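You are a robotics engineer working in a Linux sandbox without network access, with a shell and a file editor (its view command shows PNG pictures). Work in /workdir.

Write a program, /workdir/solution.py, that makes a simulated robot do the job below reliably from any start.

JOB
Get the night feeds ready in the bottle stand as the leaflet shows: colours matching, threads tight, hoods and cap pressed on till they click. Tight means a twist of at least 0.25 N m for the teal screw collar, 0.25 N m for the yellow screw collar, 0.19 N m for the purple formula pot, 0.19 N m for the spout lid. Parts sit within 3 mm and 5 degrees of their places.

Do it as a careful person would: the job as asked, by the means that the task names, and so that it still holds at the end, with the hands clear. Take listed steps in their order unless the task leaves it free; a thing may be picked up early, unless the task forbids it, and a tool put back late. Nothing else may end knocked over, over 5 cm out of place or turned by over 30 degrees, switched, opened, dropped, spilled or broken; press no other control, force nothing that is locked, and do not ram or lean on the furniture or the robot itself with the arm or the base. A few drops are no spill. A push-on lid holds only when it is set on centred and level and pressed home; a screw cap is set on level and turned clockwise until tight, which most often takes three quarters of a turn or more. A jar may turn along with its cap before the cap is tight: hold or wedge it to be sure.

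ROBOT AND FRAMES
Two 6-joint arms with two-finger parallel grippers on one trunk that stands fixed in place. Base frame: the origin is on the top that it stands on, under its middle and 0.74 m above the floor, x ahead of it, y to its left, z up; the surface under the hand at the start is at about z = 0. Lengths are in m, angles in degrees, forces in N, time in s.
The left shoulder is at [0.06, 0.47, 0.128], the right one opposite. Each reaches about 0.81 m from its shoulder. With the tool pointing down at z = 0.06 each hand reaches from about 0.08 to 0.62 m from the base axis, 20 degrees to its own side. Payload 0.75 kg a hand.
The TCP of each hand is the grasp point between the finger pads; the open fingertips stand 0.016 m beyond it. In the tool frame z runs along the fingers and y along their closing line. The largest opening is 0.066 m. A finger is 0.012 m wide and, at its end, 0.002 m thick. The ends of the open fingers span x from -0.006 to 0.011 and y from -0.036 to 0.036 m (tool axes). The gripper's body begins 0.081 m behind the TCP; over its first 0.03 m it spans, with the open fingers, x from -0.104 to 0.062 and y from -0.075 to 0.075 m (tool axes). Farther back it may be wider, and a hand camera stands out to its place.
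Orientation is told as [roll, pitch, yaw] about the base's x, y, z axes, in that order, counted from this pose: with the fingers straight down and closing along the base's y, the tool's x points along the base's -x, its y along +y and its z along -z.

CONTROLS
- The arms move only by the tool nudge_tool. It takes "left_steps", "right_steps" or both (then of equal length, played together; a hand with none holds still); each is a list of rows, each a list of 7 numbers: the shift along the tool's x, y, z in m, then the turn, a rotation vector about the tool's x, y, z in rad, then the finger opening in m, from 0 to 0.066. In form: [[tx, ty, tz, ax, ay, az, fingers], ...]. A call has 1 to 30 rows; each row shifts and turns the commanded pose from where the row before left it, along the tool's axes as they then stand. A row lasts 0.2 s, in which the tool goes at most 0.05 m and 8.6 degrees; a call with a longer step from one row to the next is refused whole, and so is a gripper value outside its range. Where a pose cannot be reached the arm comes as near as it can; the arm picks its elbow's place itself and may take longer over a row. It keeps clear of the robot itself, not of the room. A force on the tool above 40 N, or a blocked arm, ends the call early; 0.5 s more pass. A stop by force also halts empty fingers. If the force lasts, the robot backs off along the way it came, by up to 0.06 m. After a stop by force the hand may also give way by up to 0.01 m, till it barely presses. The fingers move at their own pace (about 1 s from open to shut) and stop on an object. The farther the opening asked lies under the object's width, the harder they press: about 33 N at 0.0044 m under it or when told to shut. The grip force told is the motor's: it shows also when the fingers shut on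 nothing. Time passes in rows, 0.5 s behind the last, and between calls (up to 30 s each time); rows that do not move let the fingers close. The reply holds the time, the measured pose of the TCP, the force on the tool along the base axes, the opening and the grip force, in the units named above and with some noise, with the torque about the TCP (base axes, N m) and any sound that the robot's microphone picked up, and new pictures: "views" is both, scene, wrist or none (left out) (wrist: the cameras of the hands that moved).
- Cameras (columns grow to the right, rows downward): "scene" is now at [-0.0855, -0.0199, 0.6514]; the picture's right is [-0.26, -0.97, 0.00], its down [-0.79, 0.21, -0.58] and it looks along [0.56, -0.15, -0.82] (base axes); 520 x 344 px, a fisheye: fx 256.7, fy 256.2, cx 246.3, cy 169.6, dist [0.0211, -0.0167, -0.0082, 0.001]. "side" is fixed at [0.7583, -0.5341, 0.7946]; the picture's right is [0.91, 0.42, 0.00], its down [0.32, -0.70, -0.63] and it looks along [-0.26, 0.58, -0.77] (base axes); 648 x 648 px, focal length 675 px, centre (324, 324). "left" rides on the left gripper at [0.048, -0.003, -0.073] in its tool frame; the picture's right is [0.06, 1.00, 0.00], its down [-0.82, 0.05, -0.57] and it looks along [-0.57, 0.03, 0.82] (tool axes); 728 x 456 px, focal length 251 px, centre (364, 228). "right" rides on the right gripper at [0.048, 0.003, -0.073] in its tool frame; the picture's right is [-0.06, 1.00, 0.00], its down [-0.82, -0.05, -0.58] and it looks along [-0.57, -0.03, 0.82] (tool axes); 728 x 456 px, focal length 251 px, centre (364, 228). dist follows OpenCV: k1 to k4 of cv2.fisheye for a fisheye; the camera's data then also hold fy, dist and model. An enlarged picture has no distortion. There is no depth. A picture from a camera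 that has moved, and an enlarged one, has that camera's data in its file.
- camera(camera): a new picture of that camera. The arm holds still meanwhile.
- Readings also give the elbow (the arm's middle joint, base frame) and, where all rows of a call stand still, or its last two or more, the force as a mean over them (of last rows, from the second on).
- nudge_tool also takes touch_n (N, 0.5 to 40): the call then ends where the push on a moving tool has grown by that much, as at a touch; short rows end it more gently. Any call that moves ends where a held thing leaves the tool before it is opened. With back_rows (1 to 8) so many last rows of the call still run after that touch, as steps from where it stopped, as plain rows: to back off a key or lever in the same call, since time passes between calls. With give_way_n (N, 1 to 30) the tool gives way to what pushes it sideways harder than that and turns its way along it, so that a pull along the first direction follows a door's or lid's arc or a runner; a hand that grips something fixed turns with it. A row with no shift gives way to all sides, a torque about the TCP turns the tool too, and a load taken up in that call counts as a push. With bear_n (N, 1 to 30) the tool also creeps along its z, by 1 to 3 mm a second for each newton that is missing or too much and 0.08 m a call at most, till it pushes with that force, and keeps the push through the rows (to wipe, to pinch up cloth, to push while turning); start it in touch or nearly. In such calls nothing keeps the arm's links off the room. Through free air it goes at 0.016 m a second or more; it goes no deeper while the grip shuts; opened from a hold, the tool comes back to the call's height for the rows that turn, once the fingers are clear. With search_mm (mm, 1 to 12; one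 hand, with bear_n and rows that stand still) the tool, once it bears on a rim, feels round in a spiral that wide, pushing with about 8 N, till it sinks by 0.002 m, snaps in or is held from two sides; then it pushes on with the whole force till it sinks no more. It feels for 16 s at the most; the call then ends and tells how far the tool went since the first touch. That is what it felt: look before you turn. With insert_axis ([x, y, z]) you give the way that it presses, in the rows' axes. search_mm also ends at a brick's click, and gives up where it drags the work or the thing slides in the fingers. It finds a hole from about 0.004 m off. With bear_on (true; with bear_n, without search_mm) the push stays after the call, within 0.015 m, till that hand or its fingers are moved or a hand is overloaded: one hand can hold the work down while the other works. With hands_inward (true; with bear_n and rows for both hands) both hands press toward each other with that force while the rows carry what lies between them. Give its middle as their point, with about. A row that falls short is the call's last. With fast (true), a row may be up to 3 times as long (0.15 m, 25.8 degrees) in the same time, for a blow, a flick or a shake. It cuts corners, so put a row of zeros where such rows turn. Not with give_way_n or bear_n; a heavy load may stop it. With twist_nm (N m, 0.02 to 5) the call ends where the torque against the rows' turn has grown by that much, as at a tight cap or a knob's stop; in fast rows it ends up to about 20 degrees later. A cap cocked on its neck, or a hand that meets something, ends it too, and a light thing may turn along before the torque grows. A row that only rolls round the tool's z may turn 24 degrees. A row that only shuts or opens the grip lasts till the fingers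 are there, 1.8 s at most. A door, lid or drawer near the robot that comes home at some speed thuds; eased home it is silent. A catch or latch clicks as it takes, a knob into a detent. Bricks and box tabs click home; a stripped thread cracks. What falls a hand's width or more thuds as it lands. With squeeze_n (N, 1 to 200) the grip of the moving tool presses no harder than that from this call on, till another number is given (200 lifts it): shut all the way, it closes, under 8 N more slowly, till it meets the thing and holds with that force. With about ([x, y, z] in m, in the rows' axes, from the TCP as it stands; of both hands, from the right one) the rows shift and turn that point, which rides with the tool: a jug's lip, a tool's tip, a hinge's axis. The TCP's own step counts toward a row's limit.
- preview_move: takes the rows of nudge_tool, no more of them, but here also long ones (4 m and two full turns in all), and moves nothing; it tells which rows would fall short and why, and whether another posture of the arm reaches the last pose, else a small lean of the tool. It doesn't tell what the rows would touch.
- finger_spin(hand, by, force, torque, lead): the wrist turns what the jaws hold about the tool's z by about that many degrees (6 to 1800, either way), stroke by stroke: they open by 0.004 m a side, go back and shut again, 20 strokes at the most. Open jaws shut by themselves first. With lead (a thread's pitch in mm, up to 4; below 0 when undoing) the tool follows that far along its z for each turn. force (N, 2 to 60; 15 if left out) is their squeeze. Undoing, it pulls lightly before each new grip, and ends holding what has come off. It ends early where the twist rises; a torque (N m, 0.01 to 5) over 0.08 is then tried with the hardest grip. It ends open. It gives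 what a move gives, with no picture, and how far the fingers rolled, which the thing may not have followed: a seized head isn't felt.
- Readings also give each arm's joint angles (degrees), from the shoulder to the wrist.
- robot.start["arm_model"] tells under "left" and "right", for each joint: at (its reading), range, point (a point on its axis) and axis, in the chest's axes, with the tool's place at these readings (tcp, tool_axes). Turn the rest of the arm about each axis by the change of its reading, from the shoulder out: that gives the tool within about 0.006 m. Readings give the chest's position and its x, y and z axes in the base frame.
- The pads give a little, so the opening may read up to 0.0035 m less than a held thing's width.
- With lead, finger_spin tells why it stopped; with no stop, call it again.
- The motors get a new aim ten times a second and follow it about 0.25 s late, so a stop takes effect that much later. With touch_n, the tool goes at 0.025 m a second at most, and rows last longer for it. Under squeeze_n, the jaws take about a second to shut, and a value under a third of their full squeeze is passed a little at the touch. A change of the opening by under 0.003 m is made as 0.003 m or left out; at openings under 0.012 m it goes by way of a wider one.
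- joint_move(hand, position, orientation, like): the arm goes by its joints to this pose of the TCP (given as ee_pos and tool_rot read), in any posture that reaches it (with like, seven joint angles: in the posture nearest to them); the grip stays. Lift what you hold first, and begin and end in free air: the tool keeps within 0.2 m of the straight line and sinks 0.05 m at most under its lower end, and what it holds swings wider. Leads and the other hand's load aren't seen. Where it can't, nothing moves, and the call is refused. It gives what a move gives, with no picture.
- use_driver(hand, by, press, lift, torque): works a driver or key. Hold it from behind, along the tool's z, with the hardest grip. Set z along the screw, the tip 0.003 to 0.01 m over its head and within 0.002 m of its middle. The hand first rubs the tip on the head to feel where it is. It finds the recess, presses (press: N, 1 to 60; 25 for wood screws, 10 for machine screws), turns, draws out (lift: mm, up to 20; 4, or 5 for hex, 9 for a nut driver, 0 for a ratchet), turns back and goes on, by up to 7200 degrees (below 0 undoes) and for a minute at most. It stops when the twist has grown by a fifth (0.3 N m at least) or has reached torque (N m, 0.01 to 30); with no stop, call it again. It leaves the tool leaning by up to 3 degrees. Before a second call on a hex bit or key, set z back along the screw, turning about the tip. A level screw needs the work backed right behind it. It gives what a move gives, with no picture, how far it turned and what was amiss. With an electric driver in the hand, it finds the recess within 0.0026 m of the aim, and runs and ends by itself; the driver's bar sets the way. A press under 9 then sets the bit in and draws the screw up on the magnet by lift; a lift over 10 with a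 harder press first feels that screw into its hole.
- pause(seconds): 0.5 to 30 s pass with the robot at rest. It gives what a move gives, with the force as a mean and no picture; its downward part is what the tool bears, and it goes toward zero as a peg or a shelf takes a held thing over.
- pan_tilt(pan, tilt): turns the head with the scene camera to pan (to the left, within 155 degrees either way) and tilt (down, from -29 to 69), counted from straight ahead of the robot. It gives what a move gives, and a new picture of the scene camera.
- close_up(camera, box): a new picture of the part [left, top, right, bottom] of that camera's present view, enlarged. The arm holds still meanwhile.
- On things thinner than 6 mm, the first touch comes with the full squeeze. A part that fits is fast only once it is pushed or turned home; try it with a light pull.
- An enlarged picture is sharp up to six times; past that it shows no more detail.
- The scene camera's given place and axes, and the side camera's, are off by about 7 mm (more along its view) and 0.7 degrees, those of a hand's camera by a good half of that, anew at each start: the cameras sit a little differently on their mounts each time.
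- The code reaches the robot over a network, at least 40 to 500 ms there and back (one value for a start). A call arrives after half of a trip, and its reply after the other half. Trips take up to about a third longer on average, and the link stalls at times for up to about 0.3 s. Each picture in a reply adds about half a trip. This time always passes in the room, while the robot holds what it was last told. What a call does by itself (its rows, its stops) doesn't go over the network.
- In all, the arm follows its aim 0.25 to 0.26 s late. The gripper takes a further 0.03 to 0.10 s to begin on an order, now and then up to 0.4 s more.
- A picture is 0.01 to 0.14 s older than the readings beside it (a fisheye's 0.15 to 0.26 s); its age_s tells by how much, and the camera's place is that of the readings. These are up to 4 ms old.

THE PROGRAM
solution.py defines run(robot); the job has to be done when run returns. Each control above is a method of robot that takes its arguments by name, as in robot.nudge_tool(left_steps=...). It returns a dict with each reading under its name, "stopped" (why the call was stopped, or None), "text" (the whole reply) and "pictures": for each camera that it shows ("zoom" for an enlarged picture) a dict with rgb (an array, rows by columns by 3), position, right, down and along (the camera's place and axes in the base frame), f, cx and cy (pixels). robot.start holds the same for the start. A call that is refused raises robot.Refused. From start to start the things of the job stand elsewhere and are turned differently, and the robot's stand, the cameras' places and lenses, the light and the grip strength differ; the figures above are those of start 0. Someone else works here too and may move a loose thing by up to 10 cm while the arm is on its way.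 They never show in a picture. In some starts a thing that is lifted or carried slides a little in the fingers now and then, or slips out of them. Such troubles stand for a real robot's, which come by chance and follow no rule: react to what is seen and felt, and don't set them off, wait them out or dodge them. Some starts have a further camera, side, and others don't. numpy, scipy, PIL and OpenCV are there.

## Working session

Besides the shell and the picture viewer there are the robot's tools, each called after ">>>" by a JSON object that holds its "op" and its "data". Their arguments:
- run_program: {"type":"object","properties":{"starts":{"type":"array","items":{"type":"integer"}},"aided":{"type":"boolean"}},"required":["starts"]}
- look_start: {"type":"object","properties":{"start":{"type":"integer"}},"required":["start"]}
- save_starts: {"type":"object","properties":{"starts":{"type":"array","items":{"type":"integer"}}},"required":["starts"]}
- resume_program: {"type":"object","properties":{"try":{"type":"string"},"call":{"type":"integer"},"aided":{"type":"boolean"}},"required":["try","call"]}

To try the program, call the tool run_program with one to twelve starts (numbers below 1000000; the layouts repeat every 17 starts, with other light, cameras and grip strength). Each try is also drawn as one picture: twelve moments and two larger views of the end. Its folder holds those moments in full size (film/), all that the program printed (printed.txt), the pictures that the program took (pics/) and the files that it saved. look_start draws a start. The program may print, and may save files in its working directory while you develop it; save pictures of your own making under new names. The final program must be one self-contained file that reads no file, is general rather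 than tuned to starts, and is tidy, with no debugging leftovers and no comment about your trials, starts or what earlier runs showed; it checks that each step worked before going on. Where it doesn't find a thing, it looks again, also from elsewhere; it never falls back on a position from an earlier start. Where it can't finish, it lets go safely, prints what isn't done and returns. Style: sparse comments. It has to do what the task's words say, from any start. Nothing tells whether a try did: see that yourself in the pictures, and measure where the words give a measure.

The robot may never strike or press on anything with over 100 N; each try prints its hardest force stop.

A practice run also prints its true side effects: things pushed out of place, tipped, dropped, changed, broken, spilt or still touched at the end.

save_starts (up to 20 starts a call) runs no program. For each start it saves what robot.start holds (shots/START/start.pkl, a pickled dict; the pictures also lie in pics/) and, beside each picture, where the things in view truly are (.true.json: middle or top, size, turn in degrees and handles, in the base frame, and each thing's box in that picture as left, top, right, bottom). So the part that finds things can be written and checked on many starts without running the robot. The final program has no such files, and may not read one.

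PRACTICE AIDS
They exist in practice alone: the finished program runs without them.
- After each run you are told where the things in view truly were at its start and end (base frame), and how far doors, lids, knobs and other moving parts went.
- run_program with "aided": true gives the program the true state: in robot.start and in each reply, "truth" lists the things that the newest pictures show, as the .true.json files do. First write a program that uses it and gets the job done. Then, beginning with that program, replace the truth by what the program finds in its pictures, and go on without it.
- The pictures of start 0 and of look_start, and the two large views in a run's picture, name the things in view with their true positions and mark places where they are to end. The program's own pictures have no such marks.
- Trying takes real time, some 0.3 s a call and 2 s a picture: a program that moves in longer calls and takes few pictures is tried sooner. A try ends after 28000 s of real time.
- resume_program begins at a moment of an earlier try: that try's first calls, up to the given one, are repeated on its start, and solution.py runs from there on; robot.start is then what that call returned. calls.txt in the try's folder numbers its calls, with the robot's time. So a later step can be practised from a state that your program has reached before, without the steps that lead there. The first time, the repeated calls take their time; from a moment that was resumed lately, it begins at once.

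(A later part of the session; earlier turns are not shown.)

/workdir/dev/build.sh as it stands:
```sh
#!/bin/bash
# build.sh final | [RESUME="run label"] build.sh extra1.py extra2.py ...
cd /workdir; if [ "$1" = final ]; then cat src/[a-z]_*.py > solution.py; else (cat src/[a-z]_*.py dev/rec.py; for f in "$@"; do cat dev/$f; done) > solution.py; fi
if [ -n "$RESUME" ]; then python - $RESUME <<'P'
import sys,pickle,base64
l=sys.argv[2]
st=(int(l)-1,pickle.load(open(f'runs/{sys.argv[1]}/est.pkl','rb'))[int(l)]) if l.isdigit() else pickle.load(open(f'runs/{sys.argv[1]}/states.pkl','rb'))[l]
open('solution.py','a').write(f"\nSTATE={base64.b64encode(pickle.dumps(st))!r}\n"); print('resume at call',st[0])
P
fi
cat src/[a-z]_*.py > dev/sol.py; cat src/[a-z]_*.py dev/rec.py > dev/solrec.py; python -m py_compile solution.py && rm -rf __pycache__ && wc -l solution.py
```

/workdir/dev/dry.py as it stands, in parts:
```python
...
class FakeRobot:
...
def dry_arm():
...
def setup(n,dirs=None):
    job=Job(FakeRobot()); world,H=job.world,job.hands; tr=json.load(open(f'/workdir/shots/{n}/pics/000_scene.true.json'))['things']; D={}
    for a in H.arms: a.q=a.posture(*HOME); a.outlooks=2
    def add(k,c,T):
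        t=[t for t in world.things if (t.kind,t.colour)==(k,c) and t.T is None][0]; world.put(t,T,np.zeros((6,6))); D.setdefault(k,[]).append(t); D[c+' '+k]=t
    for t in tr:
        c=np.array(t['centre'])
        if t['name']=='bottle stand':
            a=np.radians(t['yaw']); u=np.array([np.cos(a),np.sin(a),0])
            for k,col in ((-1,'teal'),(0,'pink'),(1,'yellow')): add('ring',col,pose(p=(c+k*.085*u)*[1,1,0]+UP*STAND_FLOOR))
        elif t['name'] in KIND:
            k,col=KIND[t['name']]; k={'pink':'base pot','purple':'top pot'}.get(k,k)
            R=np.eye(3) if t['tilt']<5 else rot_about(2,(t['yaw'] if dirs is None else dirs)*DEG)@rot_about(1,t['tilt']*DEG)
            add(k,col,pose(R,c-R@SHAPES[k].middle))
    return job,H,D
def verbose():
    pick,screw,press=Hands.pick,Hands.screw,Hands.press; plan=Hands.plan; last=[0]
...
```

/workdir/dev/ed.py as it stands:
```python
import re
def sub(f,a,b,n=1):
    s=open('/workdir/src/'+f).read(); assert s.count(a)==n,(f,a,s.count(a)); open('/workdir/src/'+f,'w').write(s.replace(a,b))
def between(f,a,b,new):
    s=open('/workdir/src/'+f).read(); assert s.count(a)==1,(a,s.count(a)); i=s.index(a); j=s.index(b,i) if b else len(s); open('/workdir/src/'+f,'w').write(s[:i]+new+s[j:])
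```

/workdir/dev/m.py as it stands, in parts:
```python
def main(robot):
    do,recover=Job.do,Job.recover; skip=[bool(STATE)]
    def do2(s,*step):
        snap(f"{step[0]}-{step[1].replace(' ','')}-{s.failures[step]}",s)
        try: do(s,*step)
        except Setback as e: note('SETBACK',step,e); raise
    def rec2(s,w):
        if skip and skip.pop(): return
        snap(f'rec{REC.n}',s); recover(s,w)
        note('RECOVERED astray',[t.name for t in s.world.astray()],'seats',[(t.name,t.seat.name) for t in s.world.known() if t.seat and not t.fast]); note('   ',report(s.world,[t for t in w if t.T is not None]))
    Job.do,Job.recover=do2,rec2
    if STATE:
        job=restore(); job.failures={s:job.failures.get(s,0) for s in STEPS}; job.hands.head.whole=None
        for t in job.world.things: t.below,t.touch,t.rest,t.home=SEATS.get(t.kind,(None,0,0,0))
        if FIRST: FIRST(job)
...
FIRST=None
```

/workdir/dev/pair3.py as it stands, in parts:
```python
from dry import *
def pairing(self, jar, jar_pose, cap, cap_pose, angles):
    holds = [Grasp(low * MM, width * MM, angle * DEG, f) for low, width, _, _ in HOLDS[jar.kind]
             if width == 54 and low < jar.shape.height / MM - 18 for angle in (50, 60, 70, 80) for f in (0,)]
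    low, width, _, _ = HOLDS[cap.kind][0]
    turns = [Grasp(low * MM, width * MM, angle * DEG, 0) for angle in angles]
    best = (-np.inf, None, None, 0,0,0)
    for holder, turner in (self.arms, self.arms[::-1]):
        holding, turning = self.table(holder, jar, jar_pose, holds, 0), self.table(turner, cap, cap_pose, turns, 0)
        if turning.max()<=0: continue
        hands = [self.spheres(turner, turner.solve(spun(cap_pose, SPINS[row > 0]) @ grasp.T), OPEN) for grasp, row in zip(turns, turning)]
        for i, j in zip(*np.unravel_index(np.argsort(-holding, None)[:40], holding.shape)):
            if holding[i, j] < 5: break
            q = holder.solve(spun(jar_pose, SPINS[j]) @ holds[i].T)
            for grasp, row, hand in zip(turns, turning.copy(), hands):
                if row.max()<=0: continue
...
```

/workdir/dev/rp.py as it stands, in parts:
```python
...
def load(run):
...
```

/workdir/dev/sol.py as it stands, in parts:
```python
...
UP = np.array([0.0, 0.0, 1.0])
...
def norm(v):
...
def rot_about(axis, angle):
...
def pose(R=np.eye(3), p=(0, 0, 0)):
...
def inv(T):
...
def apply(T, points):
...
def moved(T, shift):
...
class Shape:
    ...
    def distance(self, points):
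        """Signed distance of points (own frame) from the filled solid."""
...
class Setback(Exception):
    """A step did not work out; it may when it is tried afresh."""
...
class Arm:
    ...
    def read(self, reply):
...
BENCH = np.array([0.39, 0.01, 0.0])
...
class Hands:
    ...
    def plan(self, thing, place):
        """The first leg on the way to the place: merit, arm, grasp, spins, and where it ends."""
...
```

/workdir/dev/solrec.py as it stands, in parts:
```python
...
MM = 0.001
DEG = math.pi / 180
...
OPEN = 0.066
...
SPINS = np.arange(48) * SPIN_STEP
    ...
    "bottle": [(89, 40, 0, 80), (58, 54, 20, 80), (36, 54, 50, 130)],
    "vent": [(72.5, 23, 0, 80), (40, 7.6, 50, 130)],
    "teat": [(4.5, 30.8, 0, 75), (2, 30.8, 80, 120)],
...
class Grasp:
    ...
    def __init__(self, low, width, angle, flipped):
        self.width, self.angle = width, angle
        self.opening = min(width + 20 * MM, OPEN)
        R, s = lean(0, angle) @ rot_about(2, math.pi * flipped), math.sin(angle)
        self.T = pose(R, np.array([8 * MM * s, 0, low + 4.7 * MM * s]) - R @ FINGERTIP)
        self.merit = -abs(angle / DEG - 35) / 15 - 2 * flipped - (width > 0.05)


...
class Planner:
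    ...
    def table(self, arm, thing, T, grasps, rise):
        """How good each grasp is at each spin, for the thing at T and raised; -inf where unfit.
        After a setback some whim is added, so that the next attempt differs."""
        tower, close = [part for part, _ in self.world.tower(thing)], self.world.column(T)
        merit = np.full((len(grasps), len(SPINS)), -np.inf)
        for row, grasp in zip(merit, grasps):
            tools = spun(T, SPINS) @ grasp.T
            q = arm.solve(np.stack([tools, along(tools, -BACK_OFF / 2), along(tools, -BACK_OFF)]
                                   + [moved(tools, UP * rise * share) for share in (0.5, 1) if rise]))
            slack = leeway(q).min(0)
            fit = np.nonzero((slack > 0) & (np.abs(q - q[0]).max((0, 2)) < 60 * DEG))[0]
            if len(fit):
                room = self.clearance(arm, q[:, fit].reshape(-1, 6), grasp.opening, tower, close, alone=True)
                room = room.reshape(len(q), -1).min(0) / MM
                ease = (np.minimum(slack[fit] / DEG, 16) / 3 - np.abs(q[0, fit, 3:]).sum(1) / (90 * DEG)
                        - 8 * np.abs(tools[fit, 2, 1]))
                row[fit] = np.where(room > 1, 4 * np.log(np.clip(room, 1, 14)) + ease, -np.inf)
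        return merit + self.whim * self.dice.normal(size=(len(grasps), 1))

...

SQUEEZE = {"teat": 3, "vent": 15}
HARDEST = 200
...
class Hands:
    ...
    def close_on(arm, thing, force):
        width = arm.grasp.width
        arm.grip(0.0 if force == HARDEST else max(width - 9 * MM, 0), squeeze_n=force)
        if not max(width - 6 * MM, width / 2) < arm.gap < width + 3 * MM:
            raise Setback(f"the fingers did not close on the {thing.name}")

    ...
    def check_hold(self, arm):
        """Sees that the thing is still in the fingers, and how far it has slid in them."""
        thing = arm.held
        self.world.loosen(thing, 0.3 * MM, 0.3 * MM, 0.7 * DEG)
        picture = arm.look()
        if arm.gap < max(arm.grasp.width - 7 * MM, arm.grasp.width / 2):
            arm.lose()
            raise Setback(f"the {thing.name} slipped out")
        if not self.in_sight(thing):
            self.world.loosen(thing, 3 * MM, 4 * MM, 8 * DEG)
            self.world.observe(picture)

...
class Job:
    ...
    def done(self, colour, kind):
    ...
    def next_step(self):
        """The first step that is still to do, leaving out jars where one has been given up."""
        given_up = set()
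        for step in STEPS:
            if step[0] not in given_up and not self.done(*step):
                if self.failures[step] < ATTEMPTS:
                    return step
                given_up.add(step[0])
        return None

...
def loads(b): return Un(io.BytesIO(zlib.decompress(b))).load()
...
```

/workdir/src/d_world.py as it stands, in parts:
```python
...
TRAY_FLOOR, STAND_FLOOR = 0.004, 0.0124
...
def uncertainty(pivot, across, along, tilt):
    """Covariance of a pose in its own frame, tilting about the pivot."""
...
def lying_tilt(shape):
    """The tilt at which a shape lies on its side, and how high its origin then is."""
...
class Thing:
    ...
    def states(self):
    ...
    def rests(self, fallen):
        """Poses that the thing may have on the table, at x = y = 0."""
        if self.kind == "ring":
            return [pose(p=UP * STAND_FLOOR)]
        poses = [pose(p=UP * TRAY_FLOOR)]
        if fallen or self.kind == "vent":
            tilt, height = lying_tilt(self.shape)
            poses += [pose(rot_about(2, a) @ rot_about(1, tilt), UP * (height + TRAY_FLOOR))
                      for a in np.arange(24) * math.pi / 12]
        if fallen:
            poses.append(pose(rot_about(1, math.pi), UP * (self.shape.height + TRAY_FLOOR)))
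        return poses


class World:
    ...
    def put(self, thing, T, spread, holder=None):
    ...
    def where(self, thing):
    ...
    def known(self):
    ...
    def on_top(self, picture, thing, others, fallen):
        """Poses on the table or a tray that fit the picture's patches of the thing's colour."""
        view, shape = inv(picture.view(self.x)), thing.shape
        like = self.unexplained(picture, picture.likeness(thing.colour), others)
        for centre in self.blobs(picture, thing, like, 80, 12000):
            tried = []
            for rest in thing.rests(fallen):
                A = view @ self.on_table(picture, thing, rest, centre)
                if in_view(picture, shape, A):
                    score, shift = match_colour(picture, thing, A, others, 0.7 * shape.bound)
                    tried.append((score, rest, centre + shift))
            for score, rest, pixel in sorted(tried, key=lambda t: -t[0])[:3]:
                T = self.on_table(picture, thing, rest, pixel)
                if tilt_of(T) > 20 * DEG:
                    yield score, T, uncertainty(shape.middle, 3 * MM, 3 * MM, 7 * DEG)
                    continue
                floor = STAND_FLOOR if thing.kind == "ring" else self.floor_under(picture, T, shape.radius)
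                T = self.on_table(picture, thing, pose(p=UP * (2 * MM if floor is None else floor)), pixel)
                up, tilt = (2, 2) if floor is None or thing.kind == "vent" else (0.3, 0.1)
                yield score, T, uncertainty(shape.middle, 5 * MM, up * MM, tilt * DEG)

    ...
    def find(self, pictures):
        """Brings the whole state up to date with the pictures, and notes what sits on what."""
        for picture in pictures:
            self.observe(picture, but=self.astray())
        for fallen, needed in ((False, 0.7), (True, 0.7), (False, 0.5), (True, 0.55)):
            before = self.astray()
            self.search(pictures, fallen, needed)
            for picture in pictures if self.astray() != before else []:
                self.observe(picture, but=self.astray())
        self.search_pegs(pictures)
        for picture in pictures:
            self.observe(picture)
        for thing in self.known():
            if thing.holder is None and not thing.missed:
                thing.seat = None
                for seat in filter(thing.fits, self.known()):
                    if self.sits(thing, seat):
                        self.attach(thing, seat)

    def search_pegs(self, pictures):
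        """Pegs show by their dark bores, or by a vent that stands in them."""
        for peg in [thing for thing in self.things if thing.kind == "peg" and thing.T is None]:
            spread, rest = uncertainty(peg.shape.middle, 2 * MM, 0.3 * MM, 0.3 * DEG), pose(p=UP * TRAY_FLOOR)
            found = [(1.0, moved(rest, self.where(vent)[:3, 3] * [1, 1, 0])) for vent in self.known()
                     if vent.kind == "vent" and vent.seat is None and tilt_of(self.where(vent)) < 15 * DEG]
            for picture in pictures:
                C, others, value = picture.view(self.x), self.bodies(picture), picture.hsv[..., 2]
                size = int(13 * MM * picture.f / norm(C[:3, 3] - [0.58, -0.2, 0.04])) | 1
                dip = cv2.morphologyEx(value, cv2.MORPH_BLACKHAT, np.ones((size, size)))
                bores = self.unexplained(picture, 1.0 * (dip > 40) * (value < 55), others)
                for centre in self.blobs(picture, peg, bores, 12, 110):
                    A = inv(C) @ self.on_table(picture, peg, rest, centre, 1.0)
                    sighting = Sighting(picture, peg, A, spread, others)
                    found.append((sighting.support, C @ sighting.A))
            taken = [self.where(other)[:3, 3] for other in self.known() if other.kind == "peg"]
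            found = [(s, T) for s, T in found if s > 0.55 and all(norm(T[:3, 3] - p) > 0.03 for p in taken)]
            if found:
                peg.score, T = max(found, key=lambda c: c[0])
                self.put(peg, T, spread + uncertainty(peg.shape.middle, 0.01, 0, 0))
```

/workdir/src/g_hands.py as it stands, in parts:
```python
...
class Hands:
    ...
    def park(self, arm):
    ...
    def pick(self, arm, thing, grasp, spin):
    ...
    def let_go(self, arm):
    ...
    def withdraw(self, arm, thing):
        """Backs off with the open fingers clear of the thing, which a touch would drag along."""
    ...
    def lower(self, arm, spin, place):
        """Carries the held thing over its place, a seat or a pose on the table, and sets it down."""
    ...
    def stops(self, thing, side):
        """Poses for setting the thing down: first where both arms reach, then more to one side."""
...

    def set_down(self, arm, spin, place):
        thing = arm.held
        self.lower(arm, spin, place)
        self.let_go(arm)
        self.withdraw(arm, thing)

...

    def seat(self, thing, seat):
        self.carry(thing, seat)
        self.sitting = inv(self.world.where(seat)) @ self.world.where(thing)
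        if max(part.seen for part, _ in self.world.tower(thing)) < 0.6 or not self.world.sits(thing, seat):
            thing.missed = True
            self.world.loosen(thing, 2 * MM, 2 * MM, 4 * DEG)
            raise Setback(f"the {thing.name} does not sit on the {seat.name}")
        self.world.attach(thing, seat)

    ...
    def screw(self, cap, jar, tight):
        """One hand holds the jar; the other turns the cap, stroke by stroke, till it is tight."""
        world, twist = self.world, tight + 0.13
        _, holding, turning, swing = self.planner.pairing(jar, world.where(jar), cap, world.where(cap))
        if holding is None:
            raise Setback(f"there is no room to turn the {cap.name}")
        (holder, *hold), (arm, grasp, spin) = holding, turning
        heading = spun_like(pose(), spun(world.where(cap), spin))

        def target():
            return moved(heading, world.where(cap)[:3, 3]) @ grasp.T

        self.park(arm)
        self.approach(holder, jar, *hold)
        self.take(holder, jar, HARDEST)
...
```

```bash
cd /workdir/dev && python - <<'P'
from ed import *
sub('d_world.py','''        if fallen:
            poses.append(''','''        if fallen and self.kind != "bottle":
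            poses.append(''')
sub('d_world.py','''                    yield score, T, uncertainty(shape.middle, 3 * MM, 3 * MM, 7 * DEG)
''','''                    likely = 1.0 if thing.kind == "vent" else 0.9
                    yield likely * score, T, uncertainty(shape.middle, 3 * MM, 3 * MM, 7 * DEG)
''')
sub('d_world.py','((False, 0.7), (True, 0.7), (False, 0.5), (True, 0.55))','((False, 0.72), (True, 0.5))')
sub('f_plan.py','"vent": [(72.5, 23, 0, 80), (40, 7.6, 50, 130)],','"vent": [(72.5, 23, 0, 80), (67.5, 42, 90, 130), (46, 7.6, 50, 130)],')
sub('f_plan.py','self.opening = min(width + 20 * MM, OPEN)','self.opening = min(width + 20 * MM, 2.7 * width, OPEN)\n        self.least = max(width - 8.5 * MM, width / 2)')
sub('f_plan.py','return merit + self.whim * self.dice.normal(size=(len(grasps), 1))','''whims = self.dice.normal(size=(len(grasps), 1)) + np.cos(3 * SPINS + self.dice.uniform(0, math.tau))
        return merit + self.whim * whims''')
sub('g_hands.py','SQUEEZE = {"teat": 3, "vent": 15}','SQUEEZE = {"teat": 3, "vent": 15, "hood": 13}')
sub('g_hands.py','''max(width - 9 * MM, 0), squeeze_n=force)
        if not max(width - 6 * MM, width / 2) < arm.gap < width + 3 * MM:''','''max(width - 11 * MM, 0), squeeze_n=force)
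        if not arm.grasp.least < arm.gap < width + 3.5 * MM:''')
sub('g_hands.py','if arm.gap < max(arm.grasp.width - 7 * MM, arm.grasp.width / 2):','if arm.gap < arm.grasp.least:')
sub('h_job.py','''        """The first step that is still to do, leaving out jars where one has been given up."""''','''        """The first step that is still to do; a jar that has been given up only goes to its ring."""''')
sub('h_job.py','if step[0] not in given_up and not self.done(*step):','if (step[0] not in given_up or step[1] == "ring") and not self.done(*step):')
P
cd /workdir && dev/build.sh m.py && cd dev && python - <<'P'
import json,numpy as np,pickle
from solrec import *
import solrec as S
class R: truth=[]; n=0; t=0
S.REC=R
for run,n in (('026_start1',1),('026_start2',2),('026_start3',3),('026_start4',4),('025_start0',0),('025_start15',15)):
    st=pickle.load(open(f'/workdir/runs/{run}/states.pkl','rb'))
    job=loads(st['teal-start-0'][1]); w=job.world
    tr=json.load(open(f'/workdir/shots/{n}/pics/000_scene.true.json'))['things']
    print(n,[(w.where(t)[:2,3]/MM).round() for t in w.known() if t.kind=='peg'],[[round(v*1000) for v in t['centre'][:2]] for t in tr if t['name'] in('silicone teat','pink formula pot')], [(w.where(t)[:2,3]/MM).round() for t in w.known() if t.kind in('teat','base pot')])
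for n in range(17):
    tr=json.load(open(f'/workdir/shots/{n}/pics/000_scene.true.json'))['things']
    print(n,[[round(v*1000) for v in t['centre'][:2]] for t in tr if t['name'] in('silicone teat','pink formula pot','teal feeding bottle','yellow feeding bottle')])
P
```

```text
2085 solution.py
1 [array([606.0, -228.0]), array([608.0, -149.0])] [[528, -230], [505, -149], [567, -310]] [array([530.0, -229.0]), array([506.0, -148.0]), array([569.0, -308.0])]
2 [array([589.0, -156.0]), array([585.0, -238.0])] [[528, -230], [528, -150], [567, -310]] [array([510.0, -156.0]), array([509.0, -235.0]), array([547.0, -315.0])]
3 [array([602.0, -240.0]), array([607.0, -159.0])] [[528, -230], [435, -139], [567, -310]] [array([436.0, -146.0]), array([528.0, -238.0]), array([564.0, -318.0])]
4 [array([566.0, -161.0]), array([433.0, -381.0])] [[508, -258], [508, -190], [562, -329]] [array([505.0, -187.0]), array([505.0, -255.0]), array([558.0, -325.0])]
0 [array([600.0, -256.0]), array([602.0, -177.0])] [[531, -247], [458, -191], [570, -327]] [array([523.0, -255.0]), array([451.0, -199.0]), array([560.0, -334.0])]
15 [array([597.0, -183.0]), array([587.0, -262.0])] [[520, -243], [469, -144], [548, -328]] [array([460.0, -149.0]), array([510.0, -249.0]), array([537.0, -333.0])]
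0 [[453, -326], [531, -247], [369, -220], [458, -191], [570, -327]]
1 [[450, -310], [528, -230], [373, -228], [505, -149], [567, -310]]
2 [[450, -310], [528, -230], [437, -204], [528, -150], [567, -310]]
3 [[450, -310], [528, -230], [450, -230], [435, -139], [567, -310]]
4 [[448, -352], [508, -258], [413, -203], [508, -190], [562, -329]]
5 [[434, -337], [506, -252], [428, -257], [500, -172], [551, -328]]
6 [[442, -340], [520, -261], [430, -171], [548, -174], [559, -341]]
7 [[410, -308], [501, -244], [424, -230], [468, -137], [525, -330]]
8 [[450, -310], [505, -212], [369, -198], [487, -143], [567, -310]]
9 [[455, -324], [535, -246], [369, -184], [502, -159], [572, -326]]
10 [[457, -345], [534, -263], [369, -212], [532, -183], [574, -342]]
11 [[450, -310], [528, -230], [446, -170], [528, -150], [567, -310]]
12 [[427, -321], [501, -238], [409, -70], [617, -55], [544, -316]]
13 [[453, -341], [531, -261], [444, -265], [531, -181], [570, -341]]
14 [[450, -310], [528, -230], [455, -239], [512, -136], [567, -310]]
15 [[432, -312], [520, -243], [443, -232], [469, -144], [548, -328]]
16 [[450, -260], [528, -180], [370, -174], [528, -100], [567, -260]]
```

```bash
cd /workdir && for d in runs/026* runs/025*; do echo $d $(grep -h "MISSED" $d/notes.txt | sed 's/.*MISSED//' | sort | uniq -c | tr '\n' ';'); done; cat dev/t1.py | head -60
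```

```text
runs/026_start1 10 purple top pot;
runs/026_start2 1 yellow bottle;
runs/026_start3 12 purple top pot; 1 teal bottle;
runs/026_start4 274 grey peg; 4 purple top pot grey peg; 1 teal hood grey peg;
runs/025_start0 1 pink base pot; 2 pink base pot purple top pot; 1 purple top pot; 12 teal hood; 2 teal ring;
runs/025_start15 17 blue vent; 12 blue vent cream teat; 2 cream teat; 21 purple top pot; 16 yellow bottle;
from sol import *
import pickle,time
from logs import load,KIND
class Replay:
    def __init__(s,log): s.start=log[0][3]
def make(log):
    world=World(); rb=Replay(log); head=Head(rb,world); arms={h:Arm(rb,world,h) for h in('left','right')}
    for k,c in [('ring','teal'),('ring','pink'),('ring','yellow'),('bottle','teal'),('bottle','yellow'),('vent','blue'),('vent','blue'),('teat','cream'),('teat','cream'),('collar','teal'),('collar','yellow'),('hood','teal'),('hood','yellow'),('base pot','pink'),('top pot','purple'),('lid','white'),('cap','orange'),('peg','grey'),('peg','grey')]: Thing(world,k,c)
    return world,head,arms
def truths(log):
    out={}
    for l in log:
        for t in l[3].get('truth') or []:
            c=np.array(t['centre'])
            if t['name']=='bottle stand':
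                a=np.radians(t['yaw']); u=np.array([np.cos(a),np.sin(a),0])
                for k,col in((-1,'teal'),(0,'pink'),(1,'yellow')): out[col+' ring',0]=(c+k*.085*u)*[1,1,0]+[0,0,.0222],0
            elif t['name'] in KIND:
                k,col=KIND[t['name']]; k={'pink':'base pot','purple':'top pot'}.get(k,k); n=f'{col} {k}'
                i=0 if k not in('vent','teat') or (n,0) not in out or norm(out[n,0][0]-c)<.01 else 1
                out[n,i]=c,t['tilt']
    return out
def errors(world,tr):
    E={}
    for i,t in enumerate(world.things):
        if t.T is None or t.kind=='peg': continue
        T=world.where(t); m=T[:3,:3]@t.shape.middle+T[:3,3]; c=[v for k,v in tr.items() if k[0]==t.name]
        if c: c=min(c,key=lambda v:norm(v[0]-m)); E[i,t.name]=np.r_[(m-c[0])*1000,tilt_of(T)/DEG-c[1]]
    return E
def overlay(pic,world,scale=1,gain=1.1):
    im=cv2.resize(np.clip(pic.image[...,::-1]*gain,0,255).astype(np.uint8),None,fx=scale,fy=scale,interpolation=cv2.INTER_CUBIC)
    B=world.bodies(pic)
    for t,A in B:
        o=Outline(pic,t,A,[b for b in B if b[0] is not t])
        for p,out in zip(o.uv,o.outer): cv2.circle(im,tuple(np.round(((p+.5)*scale-.5)*16).astype(int)),11,((0,255,0) if t.seen else (0,0,255)) if out else (255,255,255),-1,cv2.LINE_AA,4)
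    return im
if __name__=='__main__':
    log=load('007_start15'); world,head,arms=make(log); tr=truths(log)
    shots=[l[3]['pictures']['zoom'] for l in log if l[1]=='close_up' and l[2]['camera']=='scene']
    head.balance=white_balance([Picture(s,head) for s in shots]); P=[Picture(s,head) for s in shots]; print(head.balance)
    t=time.time(); world.search(P,world.things); print(time.time()-t)
    print([(t.name,round(t.score,2)) for t in world.known()])
    ims=[]
    for p in P: t=time.time(); world.observe(p); print(time.time()-t,[(t.name,round(t.sighting.support,2)) for t in world.things if t.seen]); ims.append(overlay(p,world))
    for k,v in errors(world,tr).items(): print(k,v.round(1))
    cv2.imwrite('m.png',np.hstack(ims))
```

```bash
cd /workdir/dev && python - <<'P'
from ed import *
sub('d_world.py','''        for peg in [thing for thing in self.things if thing.kind == "peg" and thing.T is None]:
''','''        for peg in [thing for thing in self.things if thing.kind == "peg" and (thing.T is None or thing.missed)]:
''')
sub('d_world.py','''            taken = [self.where(other)[:3, 3] for other in self.known() if other.kind == "peg"]
            found = [(s, T) for s, T in found if s > 0.55 and all(norm(T[:3, 3] - p) > 0.03 for p in taken)]
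''','''            taken = [self.where(other)[:3, 3] for other in self.known() if other.kind == "peg" and not other.missed]
            found = [(s, T) for s, T in found if s > 0.55 and all(0.06 < norm(T[:3, 3] - p) < 0.1 for p in taken)]
''')
s=open('dry.py').read()
s=s.replace("    return job,H,D\n","""    pink=world.where(D['pink base pot'])[:2,3]; best=None
    for t,nom in [(x,(-39,80)) for x in D['teat']]+[(D['teal bottle'],(-117,0))]:
        v=(world.where(t)[:2,3]-pink)/MM; a=np.arctan2(v[1],v[0])-np.arctan2(nom[1],nom[0]); a=(a+np.pi)%math.tau-np.pi; e=abs(norm(v)-norm(np.array(nom)))
        if abs(a)<.2 and (best is None or e<best[0]): best=(e,a)
    D['tray']=pose(rot_about(2,best[1]),np.r_[pink,0])
    for y in (80,160): add('peg','grey',pose(p=apply(D['tray'],np.array([[39,y,4]])*MM)[0]))
    return job,H,D
""")
open('dry.py','w').write(s)
open('mc.py','w').write('''from dry import *
dry_arm(); rng=np.random.default_rng(int(sys.argv[1])); res=[]
for it in range(int(sys.argv[2])):
    n=int(rng.integers(17)); job,H,D=setup(n); w=job.world; Z=np.zeros((6,6))
    w.put(D['teal bottle'],w.where(D['teal ring']),Z); w.put(D['yellow bottle'],pose(p=BENCH),Z)
    v=D['vent'][0]; D['vent'][1].T=None; tilt,h=lying_tilt(v.shape)
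    while True:
        c=apply(D['tray'],np.array([[rng.uniform(0,75),rng.uniform(40,230),0]])*MM)[0]; a=rng.uniform(0,math.tau)
        T=pose(rot_about(2,a)@rot_about(1,tilt),UP*(h+TRAY_FLOOR)); T=moved(T,c-[1,1,0]*(T[:3,:3]@v.shape.middle))
        pts=apply(T,np.vstack([v.shape.skin,np.c_[np.zeros((20,2)),np.linspace(0,.08,20)]]))
        if all(t.shape.distance(apply(inv(w.where(t)),pts)).min()>1*MM for t in w.known() if t is not v): break
    w.put(v,T,Z); r=H.plan(v,D['teal bottle']); res.append(r[0])
    if r[0]<11: print(n,(apply(inv(D['tray']),c[None])[0,:2]/MM).round(),round(a/DEG),r[1].hand[0],round(r[2].angle/DEG),round(r[2].width/MM),'stop'*(r[5] is not D['teal bottle']),np.round(r[0],1),flush=True)
res=np.array(res); print(len(res),'fail',np.isinf(res).sum(),'<5',(res<5).sum())
''')
P
cd /workdir && dev/build.sh m.py && cd dev && (time python mc.py 1 40 > d1.txt 2>&1 & python mc.py 2 40 > d2.txt 2>&1; wait; cat d1.txt d2.txt)
```

```text
2085 solution.py
16 [ 74. 223.] 261 r 70 23  -5.8
2 [ 73. 138.] 42 r 110 8 stop 6.7
4 [ 67. 120.] 212 r 65 8 stop 10.1
15 [ 51. 215.] 298 r 90 8 stop 4.7
0 [ 66. 165.] 88 r 80 23  8.6
11 [ 16. 198.] 23 r 110 8 stop 6.8
4 [ 19. 185.] 251 r 60 8 stop 7.5
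5 [ 50. 127.] 211 r 45 23  10.8
2 [ 52. 135.] 28 r 100 42 stop 8.8
13 [ 58. 140.] 54 r 100 42 stop 9.3
1 [  9. 179.] 68 r 90 42  10.9
0 [ 37. 225.] 103 r 90 8 stop 7.0
10 [ 59. 155.] 310 r 80 8 stop 9.8
3 [19. 54.] 347 r 75 23  9.0
14 [ 3. 75.] 243 r 70 8 stop 9.9
10 [ 3. 73.] 69 r 60 8 stop 8.1
10 [ 34. 222.] 343 r 100 8 stop 9.2
9 [ 60. 168.] 304 r 80 23  10.0
40 fail 0 <5 2
14 [ 22. 195.] 33 r 100 42 stop 4.8
0 [ 26. 137.] 321 r 80 8 stop 6.9
16 [  4. 227.] 161 r 65 8 stop 8.4
16 [ 16. 124.] 109 r 75 8 stop 10.4
7 [ 65. 191.] 19 r 110 42 stop 10.9
3 [  9. 224.] 340 r 90 8 stop 9.0
4 [18. 69.] 141 r 50 8 stop 10.5
7 [ 62. 223.] 5 r 110 42 stop 9.9
14 [ 59. 178.] 327 r 80 23  8.5
16 [56. 48.] 252 r 70 8 stop 6.3
14 [  1. 210.] 344 r 90 8 stop 10.6
4 [ 45. 228.] 347 r 80 8 stop 9.3
40 fail 0 <5 1
real	5m40.898s
user	5m37.403s
sys	0m0.099s
```

```bash
cd /workdir/dev && python - <<'P'
from ed import *
between('g_hands.py','    def set_down(self, arm, spin, place):','    def seat(self, thing, seat):','''    def shift(self, thing, arm, grasp, first, last, place):
        self.park(arm.other)
        self.pick(arm, thing, grasp, first)
        self.lower(arm, last, place)
        self.let_go(arm)
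        self.withdraw(arm, thing)

    def make_room(self, thing):
        """Puts the nearest loose part that can be gripped aside."""
        def distance(other):
            return norm((self.world.where(other) - self.world.where(thing))[:3, 3])

        for other in sorted(self.world.known(), key=distance):
            if other.below and not (other is thing or other.holder or other.seat) and distance(other) < 0.15:
                _, aside = self.stops(other, self.world.where(other)[1, 3])
                merit, *leg = self.plan(other, aside[0])
                if merit > -np.inf:
                    self.shift(other, *leg)
                    return

    def carry(self, thing, place):
        """Takes the thing to its place, by way of the table if need be."""
        for _ in range(4):
            merit, *leg = self.plan(thing, place)
            if merit == -np.inf:
                self.make_room(thing)
                raise Setback(f"the {thing.name} cannot be gripped where it lies")
            self.shift(thing, *leg)
            if leg[-1] is place:
                return
        raise Setback(f"the {thing.name} cannot be brought to its place")

''')
sub('g_hands.py','''        if holding is None:
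            raise''','''        if holding is None:
            self.make_room(jar)
            raise''')
P
cd /workdir && dev/build.sh m.py && cd dev && (python dry.py 2 6 > d1.txt 2>&1 & python dry.py 7 12 > d2.txt 2>&1; wait; cat d1.txt d2.txt)
```

```text
2099 solution.py

== 2
bottle:r35w40(24) bottle:r30w40(20) bottle:l35w40(25) bottle:l35w40(25) vent:r110w8(7) vent:r40w23(22) vent:r90w42(16) teat:r30w31(21) teat:r25w31(22) collar:l30w55(20) [ l60 r35 90 (32)] bottle:l35w54(24) bottle:r35w54(22) collar:l30w55(20) [ r70 l35 112 (32)] bottle:r35w55(24) hood:l45w56(17) hood:l35w56(22) pot:r30w54(23) pot:l25w54(23) [ r60 l30 90 (26)] lid:l30w21(24) [ r60 l35 90 (32)] pot:l40w21(22) cap:l25w28(21) The night feeds are ready.
time 883 105

== 6
bottle:r35w40(23) bottle:r30w40(20) bottle:l35w40(25) bottle:l35w40(25) vent:r35w23(24) vent:r65w23(19) teat:r30w31(22) teat:r25w31(22) collar:l30w55(20) [ l60 r35 90 (32)] bottle:l35w54(24) bottle:r35w54(22) collar:l30w55(20) [ r70 l35 112 (32)] bottle:r40w55(23) hood:l50w56(12) hood:l35w56(22) pot:r30w54(23) pot:l25w54(23) [ r60 l30 90 (27)] lid:l30w21(24) [ r60 l35 90 (32)] pot:l25w21(19) cap:l30w28(20) The night feeds are ready.
time 878 59

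== 7
bottle:r35w40(24) bottle:r30w40(20) bottle:l35w40(25) bottle:l35w40(25) vent:r65w8(15) vent:r60w23(20) vent:r90w8(9) vent:r60w23(19) teat:r30w31(21) teat:r25w31(22) collar:l30w55(20) [ l60 r35 90 (32)] bottle:l35w54(24) bottle:r35w54(22) collar:l30w55(20) [ r70 l35 112 (32)] bottle:r35w55(24) hood:l45w56(17) hood:l35w56(22) pot:r30w54(22) pot:l25w54(23) [ r60 l30 90 (26)] lid:l30w21(24) [ r60 l35 90 (32)] pot:l40w21(22) cap:l25w28(21) The night feeds are ready.
time 908 157

== 12
bottle:r35w40(24) bottle:l50w40(21) bottle:l35w40(25) vent:r40w23(22) vent:r90w42(17) teat:r35w31(21) teat:r40w31F(11) collar:l25w55(20) [ l60 r35 90 (32)] bottle:l35w54(24) bottle:r35w54(22) collar:l30w55(20) [ r70 l35 112 (32)] bottle:r35w55(24) hood:l45w56(16) hood:l30w56(22) pot:r30w54(23) pot:l20w54(22) [ r60 l30 90 (26)] lid:l25w21(24) [ r60 l35 90 (32)] pot:l40w21(22) cap:l25w28(21) The night feeds are ready.
time 858 52
```

>>> {"op": "run_program", "data": {"starts": [2,6,7,12], "aided": true}}

```text
start 2: the program ran to its end; ended at 1900 s after 1136 calls; force stops 0; side effects: none; picture: runs/027_start2/film.png
truly, at the start (base frame, m): bottle stand middle [0.508, 0.05, 0.018], turned 90.0 degrees; teal feeding bottle middle [0.45, -0.31, 0.054], turned 90.0 degrees; vent tube middle [0.631, -0.182, 0.015], turned 79.0 degrees; silicone teat middle [0.528, -0.23, 0.024], turned 0.0 degrees; yellow feeding bottle middle [0.437, -0.204, 0.054], turned -104.0 degrees; vent tube middle [0.435, -0.122, 0.02], turned 72.0 degrees; silicone teat middle [0.528, -0.15, 0.024], turned 0.0 degrees; pink formula pot middle [0.567, -0.31, 0.025], turned 90.0 degrees; teal screw collar middle [0.606, 0.255, 0.014], turned 1.0 degrees; teal bottle hood middle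 [0.45, 0.251, 0.031], turned 1.0 degrees; yellow screw collar middle [0.604, 0.335, 0.014], turned 1.0 degrees; yellow bottle hood middle [0.448, 0.331, 0.031], turned 1.0 degrees; purple formula pot middle [0.454, 0.411, 0.029], turned 91.0 degrees; spout lid middle [0.563, 0.414, 0.023], turned 91.0 degrees; spout cap middle [0.527, 0.293, 0.012], turned 1.0 degrees; night feed leaflet middle [0.173, -0.006, 0.133], turned 91.0 degrees
truly, at the end (base frame, m): bottle stand middle [0.508, 0.05, 0.018], turned 90.0 degrees; teal feeding bottle middle [0.508, -0.035, 0.062], turned 95.0 degrees; vent tube middle [0.507, 0.135, 0.084], turned -152.0 degrees; silicone teat middle [0.508, 0.135, 0.134], turned 52.0 degrees; yellow feeding bottle middle [0.507, 0.135, 0.062], turned -69.0 degrees; vent tube middle [0.508, -0.035, 0.084], turned 152.0 degrees; silicone teat middle [0.507, -0.034, 0.134], turned 45.0 degrees; pink formula pot middle [0.508, 0.05, 0.033], turned 176.0 degrees; teal screw collar middle [0.508, -0.035, 0.109], turned -53.0 degrees; teal bottle hood middle [0.508, -0.035, 0.138], turned -109.0 degrees; yellow screw collar middle [0.507, 0.135, 0.109], turned -24.0 degrees; yellow bottle hood middle [0.507, 0.135, 0.138], turned -58.0 degrees; purple formula pot middle [0.508, 0.05, 0.071], turned 126.0 degrees; spout lid middle [0.508, 0.05, 0.107], turned 91.0 degrees; spout cap middle [0.508, 0.05, 0.124], turned -57.0 degrees; green toddler t-shirt middle [0.501, -0.52, 0.022], its own corners (two of the hem, then the upper outer ends) [[0.455, -0.464, 0.016], [0.487, -0.467, 0.001], [0.472, -0.523, 0.001], [0.604, -0.466, 0.001]], the middle of its top edge [0.516, -0.554, 0.004], 23% lying open
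The night feeds are ready.

start 6: the program ran to its end; ended at 1817 s after 1171 calls; force stops 0; side effects: none; picture: runs/027_start6/film.png
truly, at the start (base frame, m): bottle stand middle [0.515, 0.041, 0.018], turned 96.0 degrees; teal feeding bottle middle [0.442, -0.34, 0.054], turned 90.0 degrees; vent tube middle [0.598, -0.261, 0.045], turned 0.0 degrees; silicone teat middle [0.52, -0.261, 0.024], turned 0.0 degrees; yellow feeding bottle middle [0.43, -0.171, 0.054], turned -17.0 degrees; vent tube middle [0.374, -0.298, 0.018], turned -119.0 degrees; silicone teat middle [0.548, -0.174, 0.024], turned -73.0 degrees; pink formula pot middle [0.559, -0.341, 0.025], turned 90.0 degrees; teal screw collar middle [0.606, 0.25, 0.014], turned 0.0 degrees; teal bottle hood middle [0.45, 0.25, 0.031], turned 0.0 degrees; yellow screw collar middle [0.606, 0.33, 0.014], turned 0.0 degrees; yellow bottle hood middle [0.45, 0.33, 0.031], turned 0.0 degrees; purple formula pot middle [0.458, 0.41, 0.029], turned 90.0 degrees; spout lid middle [0.567, 0.41, 0.023], turned 90.0 degrees; spout cap middle [0.528, 0.29, 0.012], turned 0.0 degrees; night feed leaflet middle [0.171, -0.027, 0.133], turned 91.0 degrees
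truly, at the end (base frame, m): bottle stand middle [0.515, 0.041, 0.018], turned 96.0 degrees; teal feeding bottle middle [0.523, -0.044, 0.062], turned 103.0 degrees; vent tube middle [0.524, -0.044, 0.084], turned -9.0 degrees; silicone teat middle [0.506, 0.125, 0.134], turned 59.0 degrees; yellow feeding bottle middle [0.506, 0.125, 0.062], turned 12.0 degrees; vent tube middle [0.506, 0.125, 0.084], turned -139.0 degrees; silicone teat middle [0.523, -0.043, 0.134], turned -60.0 degrees; pink formula pot middle [0.515, 0.041, 0.033], turned 171.0 degrees; teal screw collar middle [0.523, -0.044, 0.109], turned -52.0 degrees; teal bottle hood middle [0.523, -0.044, 0.138], turned -59.0 degrees; yellow screw collar middle [0.506, 0.125, 0.109], turned -27.0 degrees; yellow bottle hood middle [0.506, 0.125, 0.138], turned -59.0 degrees; purple formula pot middle [0.515, 0.041, 0.071], turned -9.0 degrees; spout lid middle [0.515, 0.041, 0.107], turned 20.0 degrees; spout cap middle [0.515, 0.041, 0.124], turned -39.0 degrees; green toddler t-shirt middle [0.501, -0.52, 0.022], its own corners (two of the hem, then the upper outer ends) [[0.455, -0.464, 0.016], [0.487, -0.467, 0.001], [0.472, -0.523, 0.001], [0.604, -0.466, 0.001]], the middle of its top edge [0.516, -0.554, 0.004], 23% lying open
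The right arm stopped in row 1 (right hand): the held thing left the tool; looking again.
The night feeds are ready.

start 7: the program ran to its end; ended at 1986 s after 1226 calls; force stops 0; side effects: none; picture: runs/027_start7/film.png
truly, at the start (base frame, m): bottle stand middle [0.508, 0.05, 0.018], turned 90.0 degrees; teal feeding bottle middle [0.41, -0.308, 0.054], turned 79.0 degrees; vent tube middle [0.583, -0.204, 0.017], turned -112.0 degrees; silicone teat middle [0.501, -0.244, 0.024], turned -11.0 degrees; yellow feeding bottle middle [0.424, -0.23, 0.054], turned 119.0 degrees; vent tube middle [0.59, -0.122, 0.016], turned -31.0 degrees; silicone teat middle [0.468, -0.137, 0.024], turned 158.0 degrees; pink formula pot middle [0.525, -0.33, 0.025], turned 79.0 degrees; teal screw collar middle [0.606, 0.25, 0.014], turned 0.0 degrees; teal bottle hood middle [0.45, 0.25, 0.031], turned 0.0 degrees; yellow screw collar middle [0.606, 0.33, 0.014], turned 0.0 degrees; yellow bottle hood middle [0.45, 0.33, 0.031], turned 0.0 degrees; purple formula pot middle [0.458, 0.41, 0.029], turned 90.0 degrees; spout lid middle [0.567, 0.41, 0.023], turned 90.0 degrees; spout cap middle [0.528, 0.29, 0.012], turned 0.0 degrees; night feed leaflet middle [0.189, 0.006, 0.133], turned 100.0 degrees
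truly, at the end (base frame, m): bottle stand middle [0.508, 0.05, 0.018], turned 90.0 degrees; teal feeding bottle middle [0.509, -0.035, 0.062], turned 93.0 degrees; vent tube middle [0.509, -0.035, 0.084], turned 143.0 degrees; silicone teat middle [0.507, 0.136, 0.134], turned 49.0 degrees; yellow feeding bottle middle [0.508, 0.136, 0.062], turned 110.0 degrees; vent tube middle [0.507, 0.136, 0.084], turned 85.0 degrees; silicone teat middle [0.508, -0.034, 0.134], turned 145.0 degrees; pink formula pot middle [0.508, 0.05, 0.033], turned -139.0 degrees; teal screw collar middle [0.509, -0.035, 0.109], turned -59.0 degrees; teal bottle hood middle [0.509, -0.035, 0.138], turned -117.0 degrees; yellow screw collar middle [0.508, 0.136, 0.109], turned -28.0 degrees; yellow bottle hood middle [0.508, 0.136, 0.138], turned -59.0 degrees; purple formula pot middle [0.508, 0.05, 0.071], turned 76.0 degrees; spout lid middle [0.508, 0.05, 0.108], turned 130.0 degrees; spout cap middle [0.508, 0.05, 0.125], turned -55.0 degrees; green toddler t-shirt middle [0.501, -0.52, 0.022], its own corners (two of the hem, then the upper outer ends) [[0.455, -0.464, 0.016], [0.487, -0.467, 0.001], [0.472, -0.523, 0.001], [0.604, -0.466, 0.001]], the middle of its top edge [0.516, -0.554, 0.004], 23% lying open
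The right arm stopped in row 6 (right hand): the held thing left the tool; looking again.
The yellow bottle is not where it was; looking again.
The yellow bottle is not where it was; looking again.
The blue vent slipped out; looking again.
The fingers did not close on the blue vent; looking again.
The night feeds are ready.

start 12: the program ran to its end; ended at 1824 s after 1089 calls; force stops 0; side effects: none; picture: runs/027_start12/film.png
truly, at the start (base frame, m): bottle stand middle [0.508, 0.05, 0.018], turned 90.0 degrees; teal feeding bottle middle [0.427, -0.321, 0.054], turned 93.0 degrees; vent tube middle [0.523, -0.152, 0.018], turned -103.0 degrees; silicone teat middle [0.501, -0.238, 0.024], turned 3.0 degrees; yellow feeding bottle middle [0.409, -0.07, 0.05], turned -146.0 degrees; vent tube middle [0.597, -0.238, 0.017], turned -25.0 degrees; silicone teat middle [0.617, -0.055, 0.02], turned -50.0 degrees; pink formula pot middle [0.544, -0.316, 0.025], turned 93.0 degrees; teal screw collar middle [0.584, 0.256, 0.014], turned 1.0 degrees; teal bottle hood middle [0.428, 0.254, 0.031], turned 1.0 degrees; yellow screw collar middle [0.583, 0.336, 0.014], turned 1.0 degrees; yellow bottle hood middle [0.427, 0.334, 0.031], turned 1.0 degrees; purple formula pot middle [0.434, 0.414, 0.029], turned 91.0 degrees; spout lid middle [0.543, 0.415, 0.023], turned 91.0 degrees; spout cap middle [0.505, 0.295, 0.012], turned 1.0 degrees; night feed leaflet middle [0.174, 0.093, 0.133], turned 85.0 degrees
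truly, at the end (base frame, m): bottle stand middle [0.508, 0.05, 0.018], turned 90.0 degrees; teal feeding bottle middle [0.508, -0.034, 0.062], turned 115.0 degrees; vent tube middle [0.508, -0.034, 0.084], turned -124.0 degrees; silicone teat middle [0.508, -0.034, 0.134], turned 75.0 degrees; yellow feeding bottle middle [0.508, 0.135, 0.062], turned -84.0 degrees; vent tube middle [0.508, 0.135, 0.084], turned -150.0 degrees; silicone teat middle [0.508, 0.134, 0.134], turned -31.0 degrees; pink formula pot middle [0.507, 0.05, 0.033], turned 161.0 degrees; teal screw collar middle [0.508, -0.034, 0.109], turned -57.0 degrees; teal bottle hood middle [0.508, -0.034, 0.138], turned -146.0 degrees; yellow screw collar middle [0.508, 0.135, 0.109], turned -26.0 degrees; yellow bottle hood middle [0.508, 0.135, 0.138], turned -58.0 degrees; purple formula pot middle [0.507, 0.05, 0.071], turned 77.0 degrees; spout lid middle [0.507, 0.05, 0.107], turned 62.0 degrees; spout cap middle [0.507, 0.05, 0.124], turned -54.0 degrees; green toddler t-shirt middle [0.501, -0.52, 0.022], its own corners (two of the hem, then the upper outer ends) [[0.455, -0.464, 0.016], [0.487, -0.467, 0.001], [0.472, -0.523, 0.001], [0.604, -0.466, 0.001]], the middle of its top edge [0.516, -0.554, 0.004], 23% lying open
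The night feeds are ready.
```

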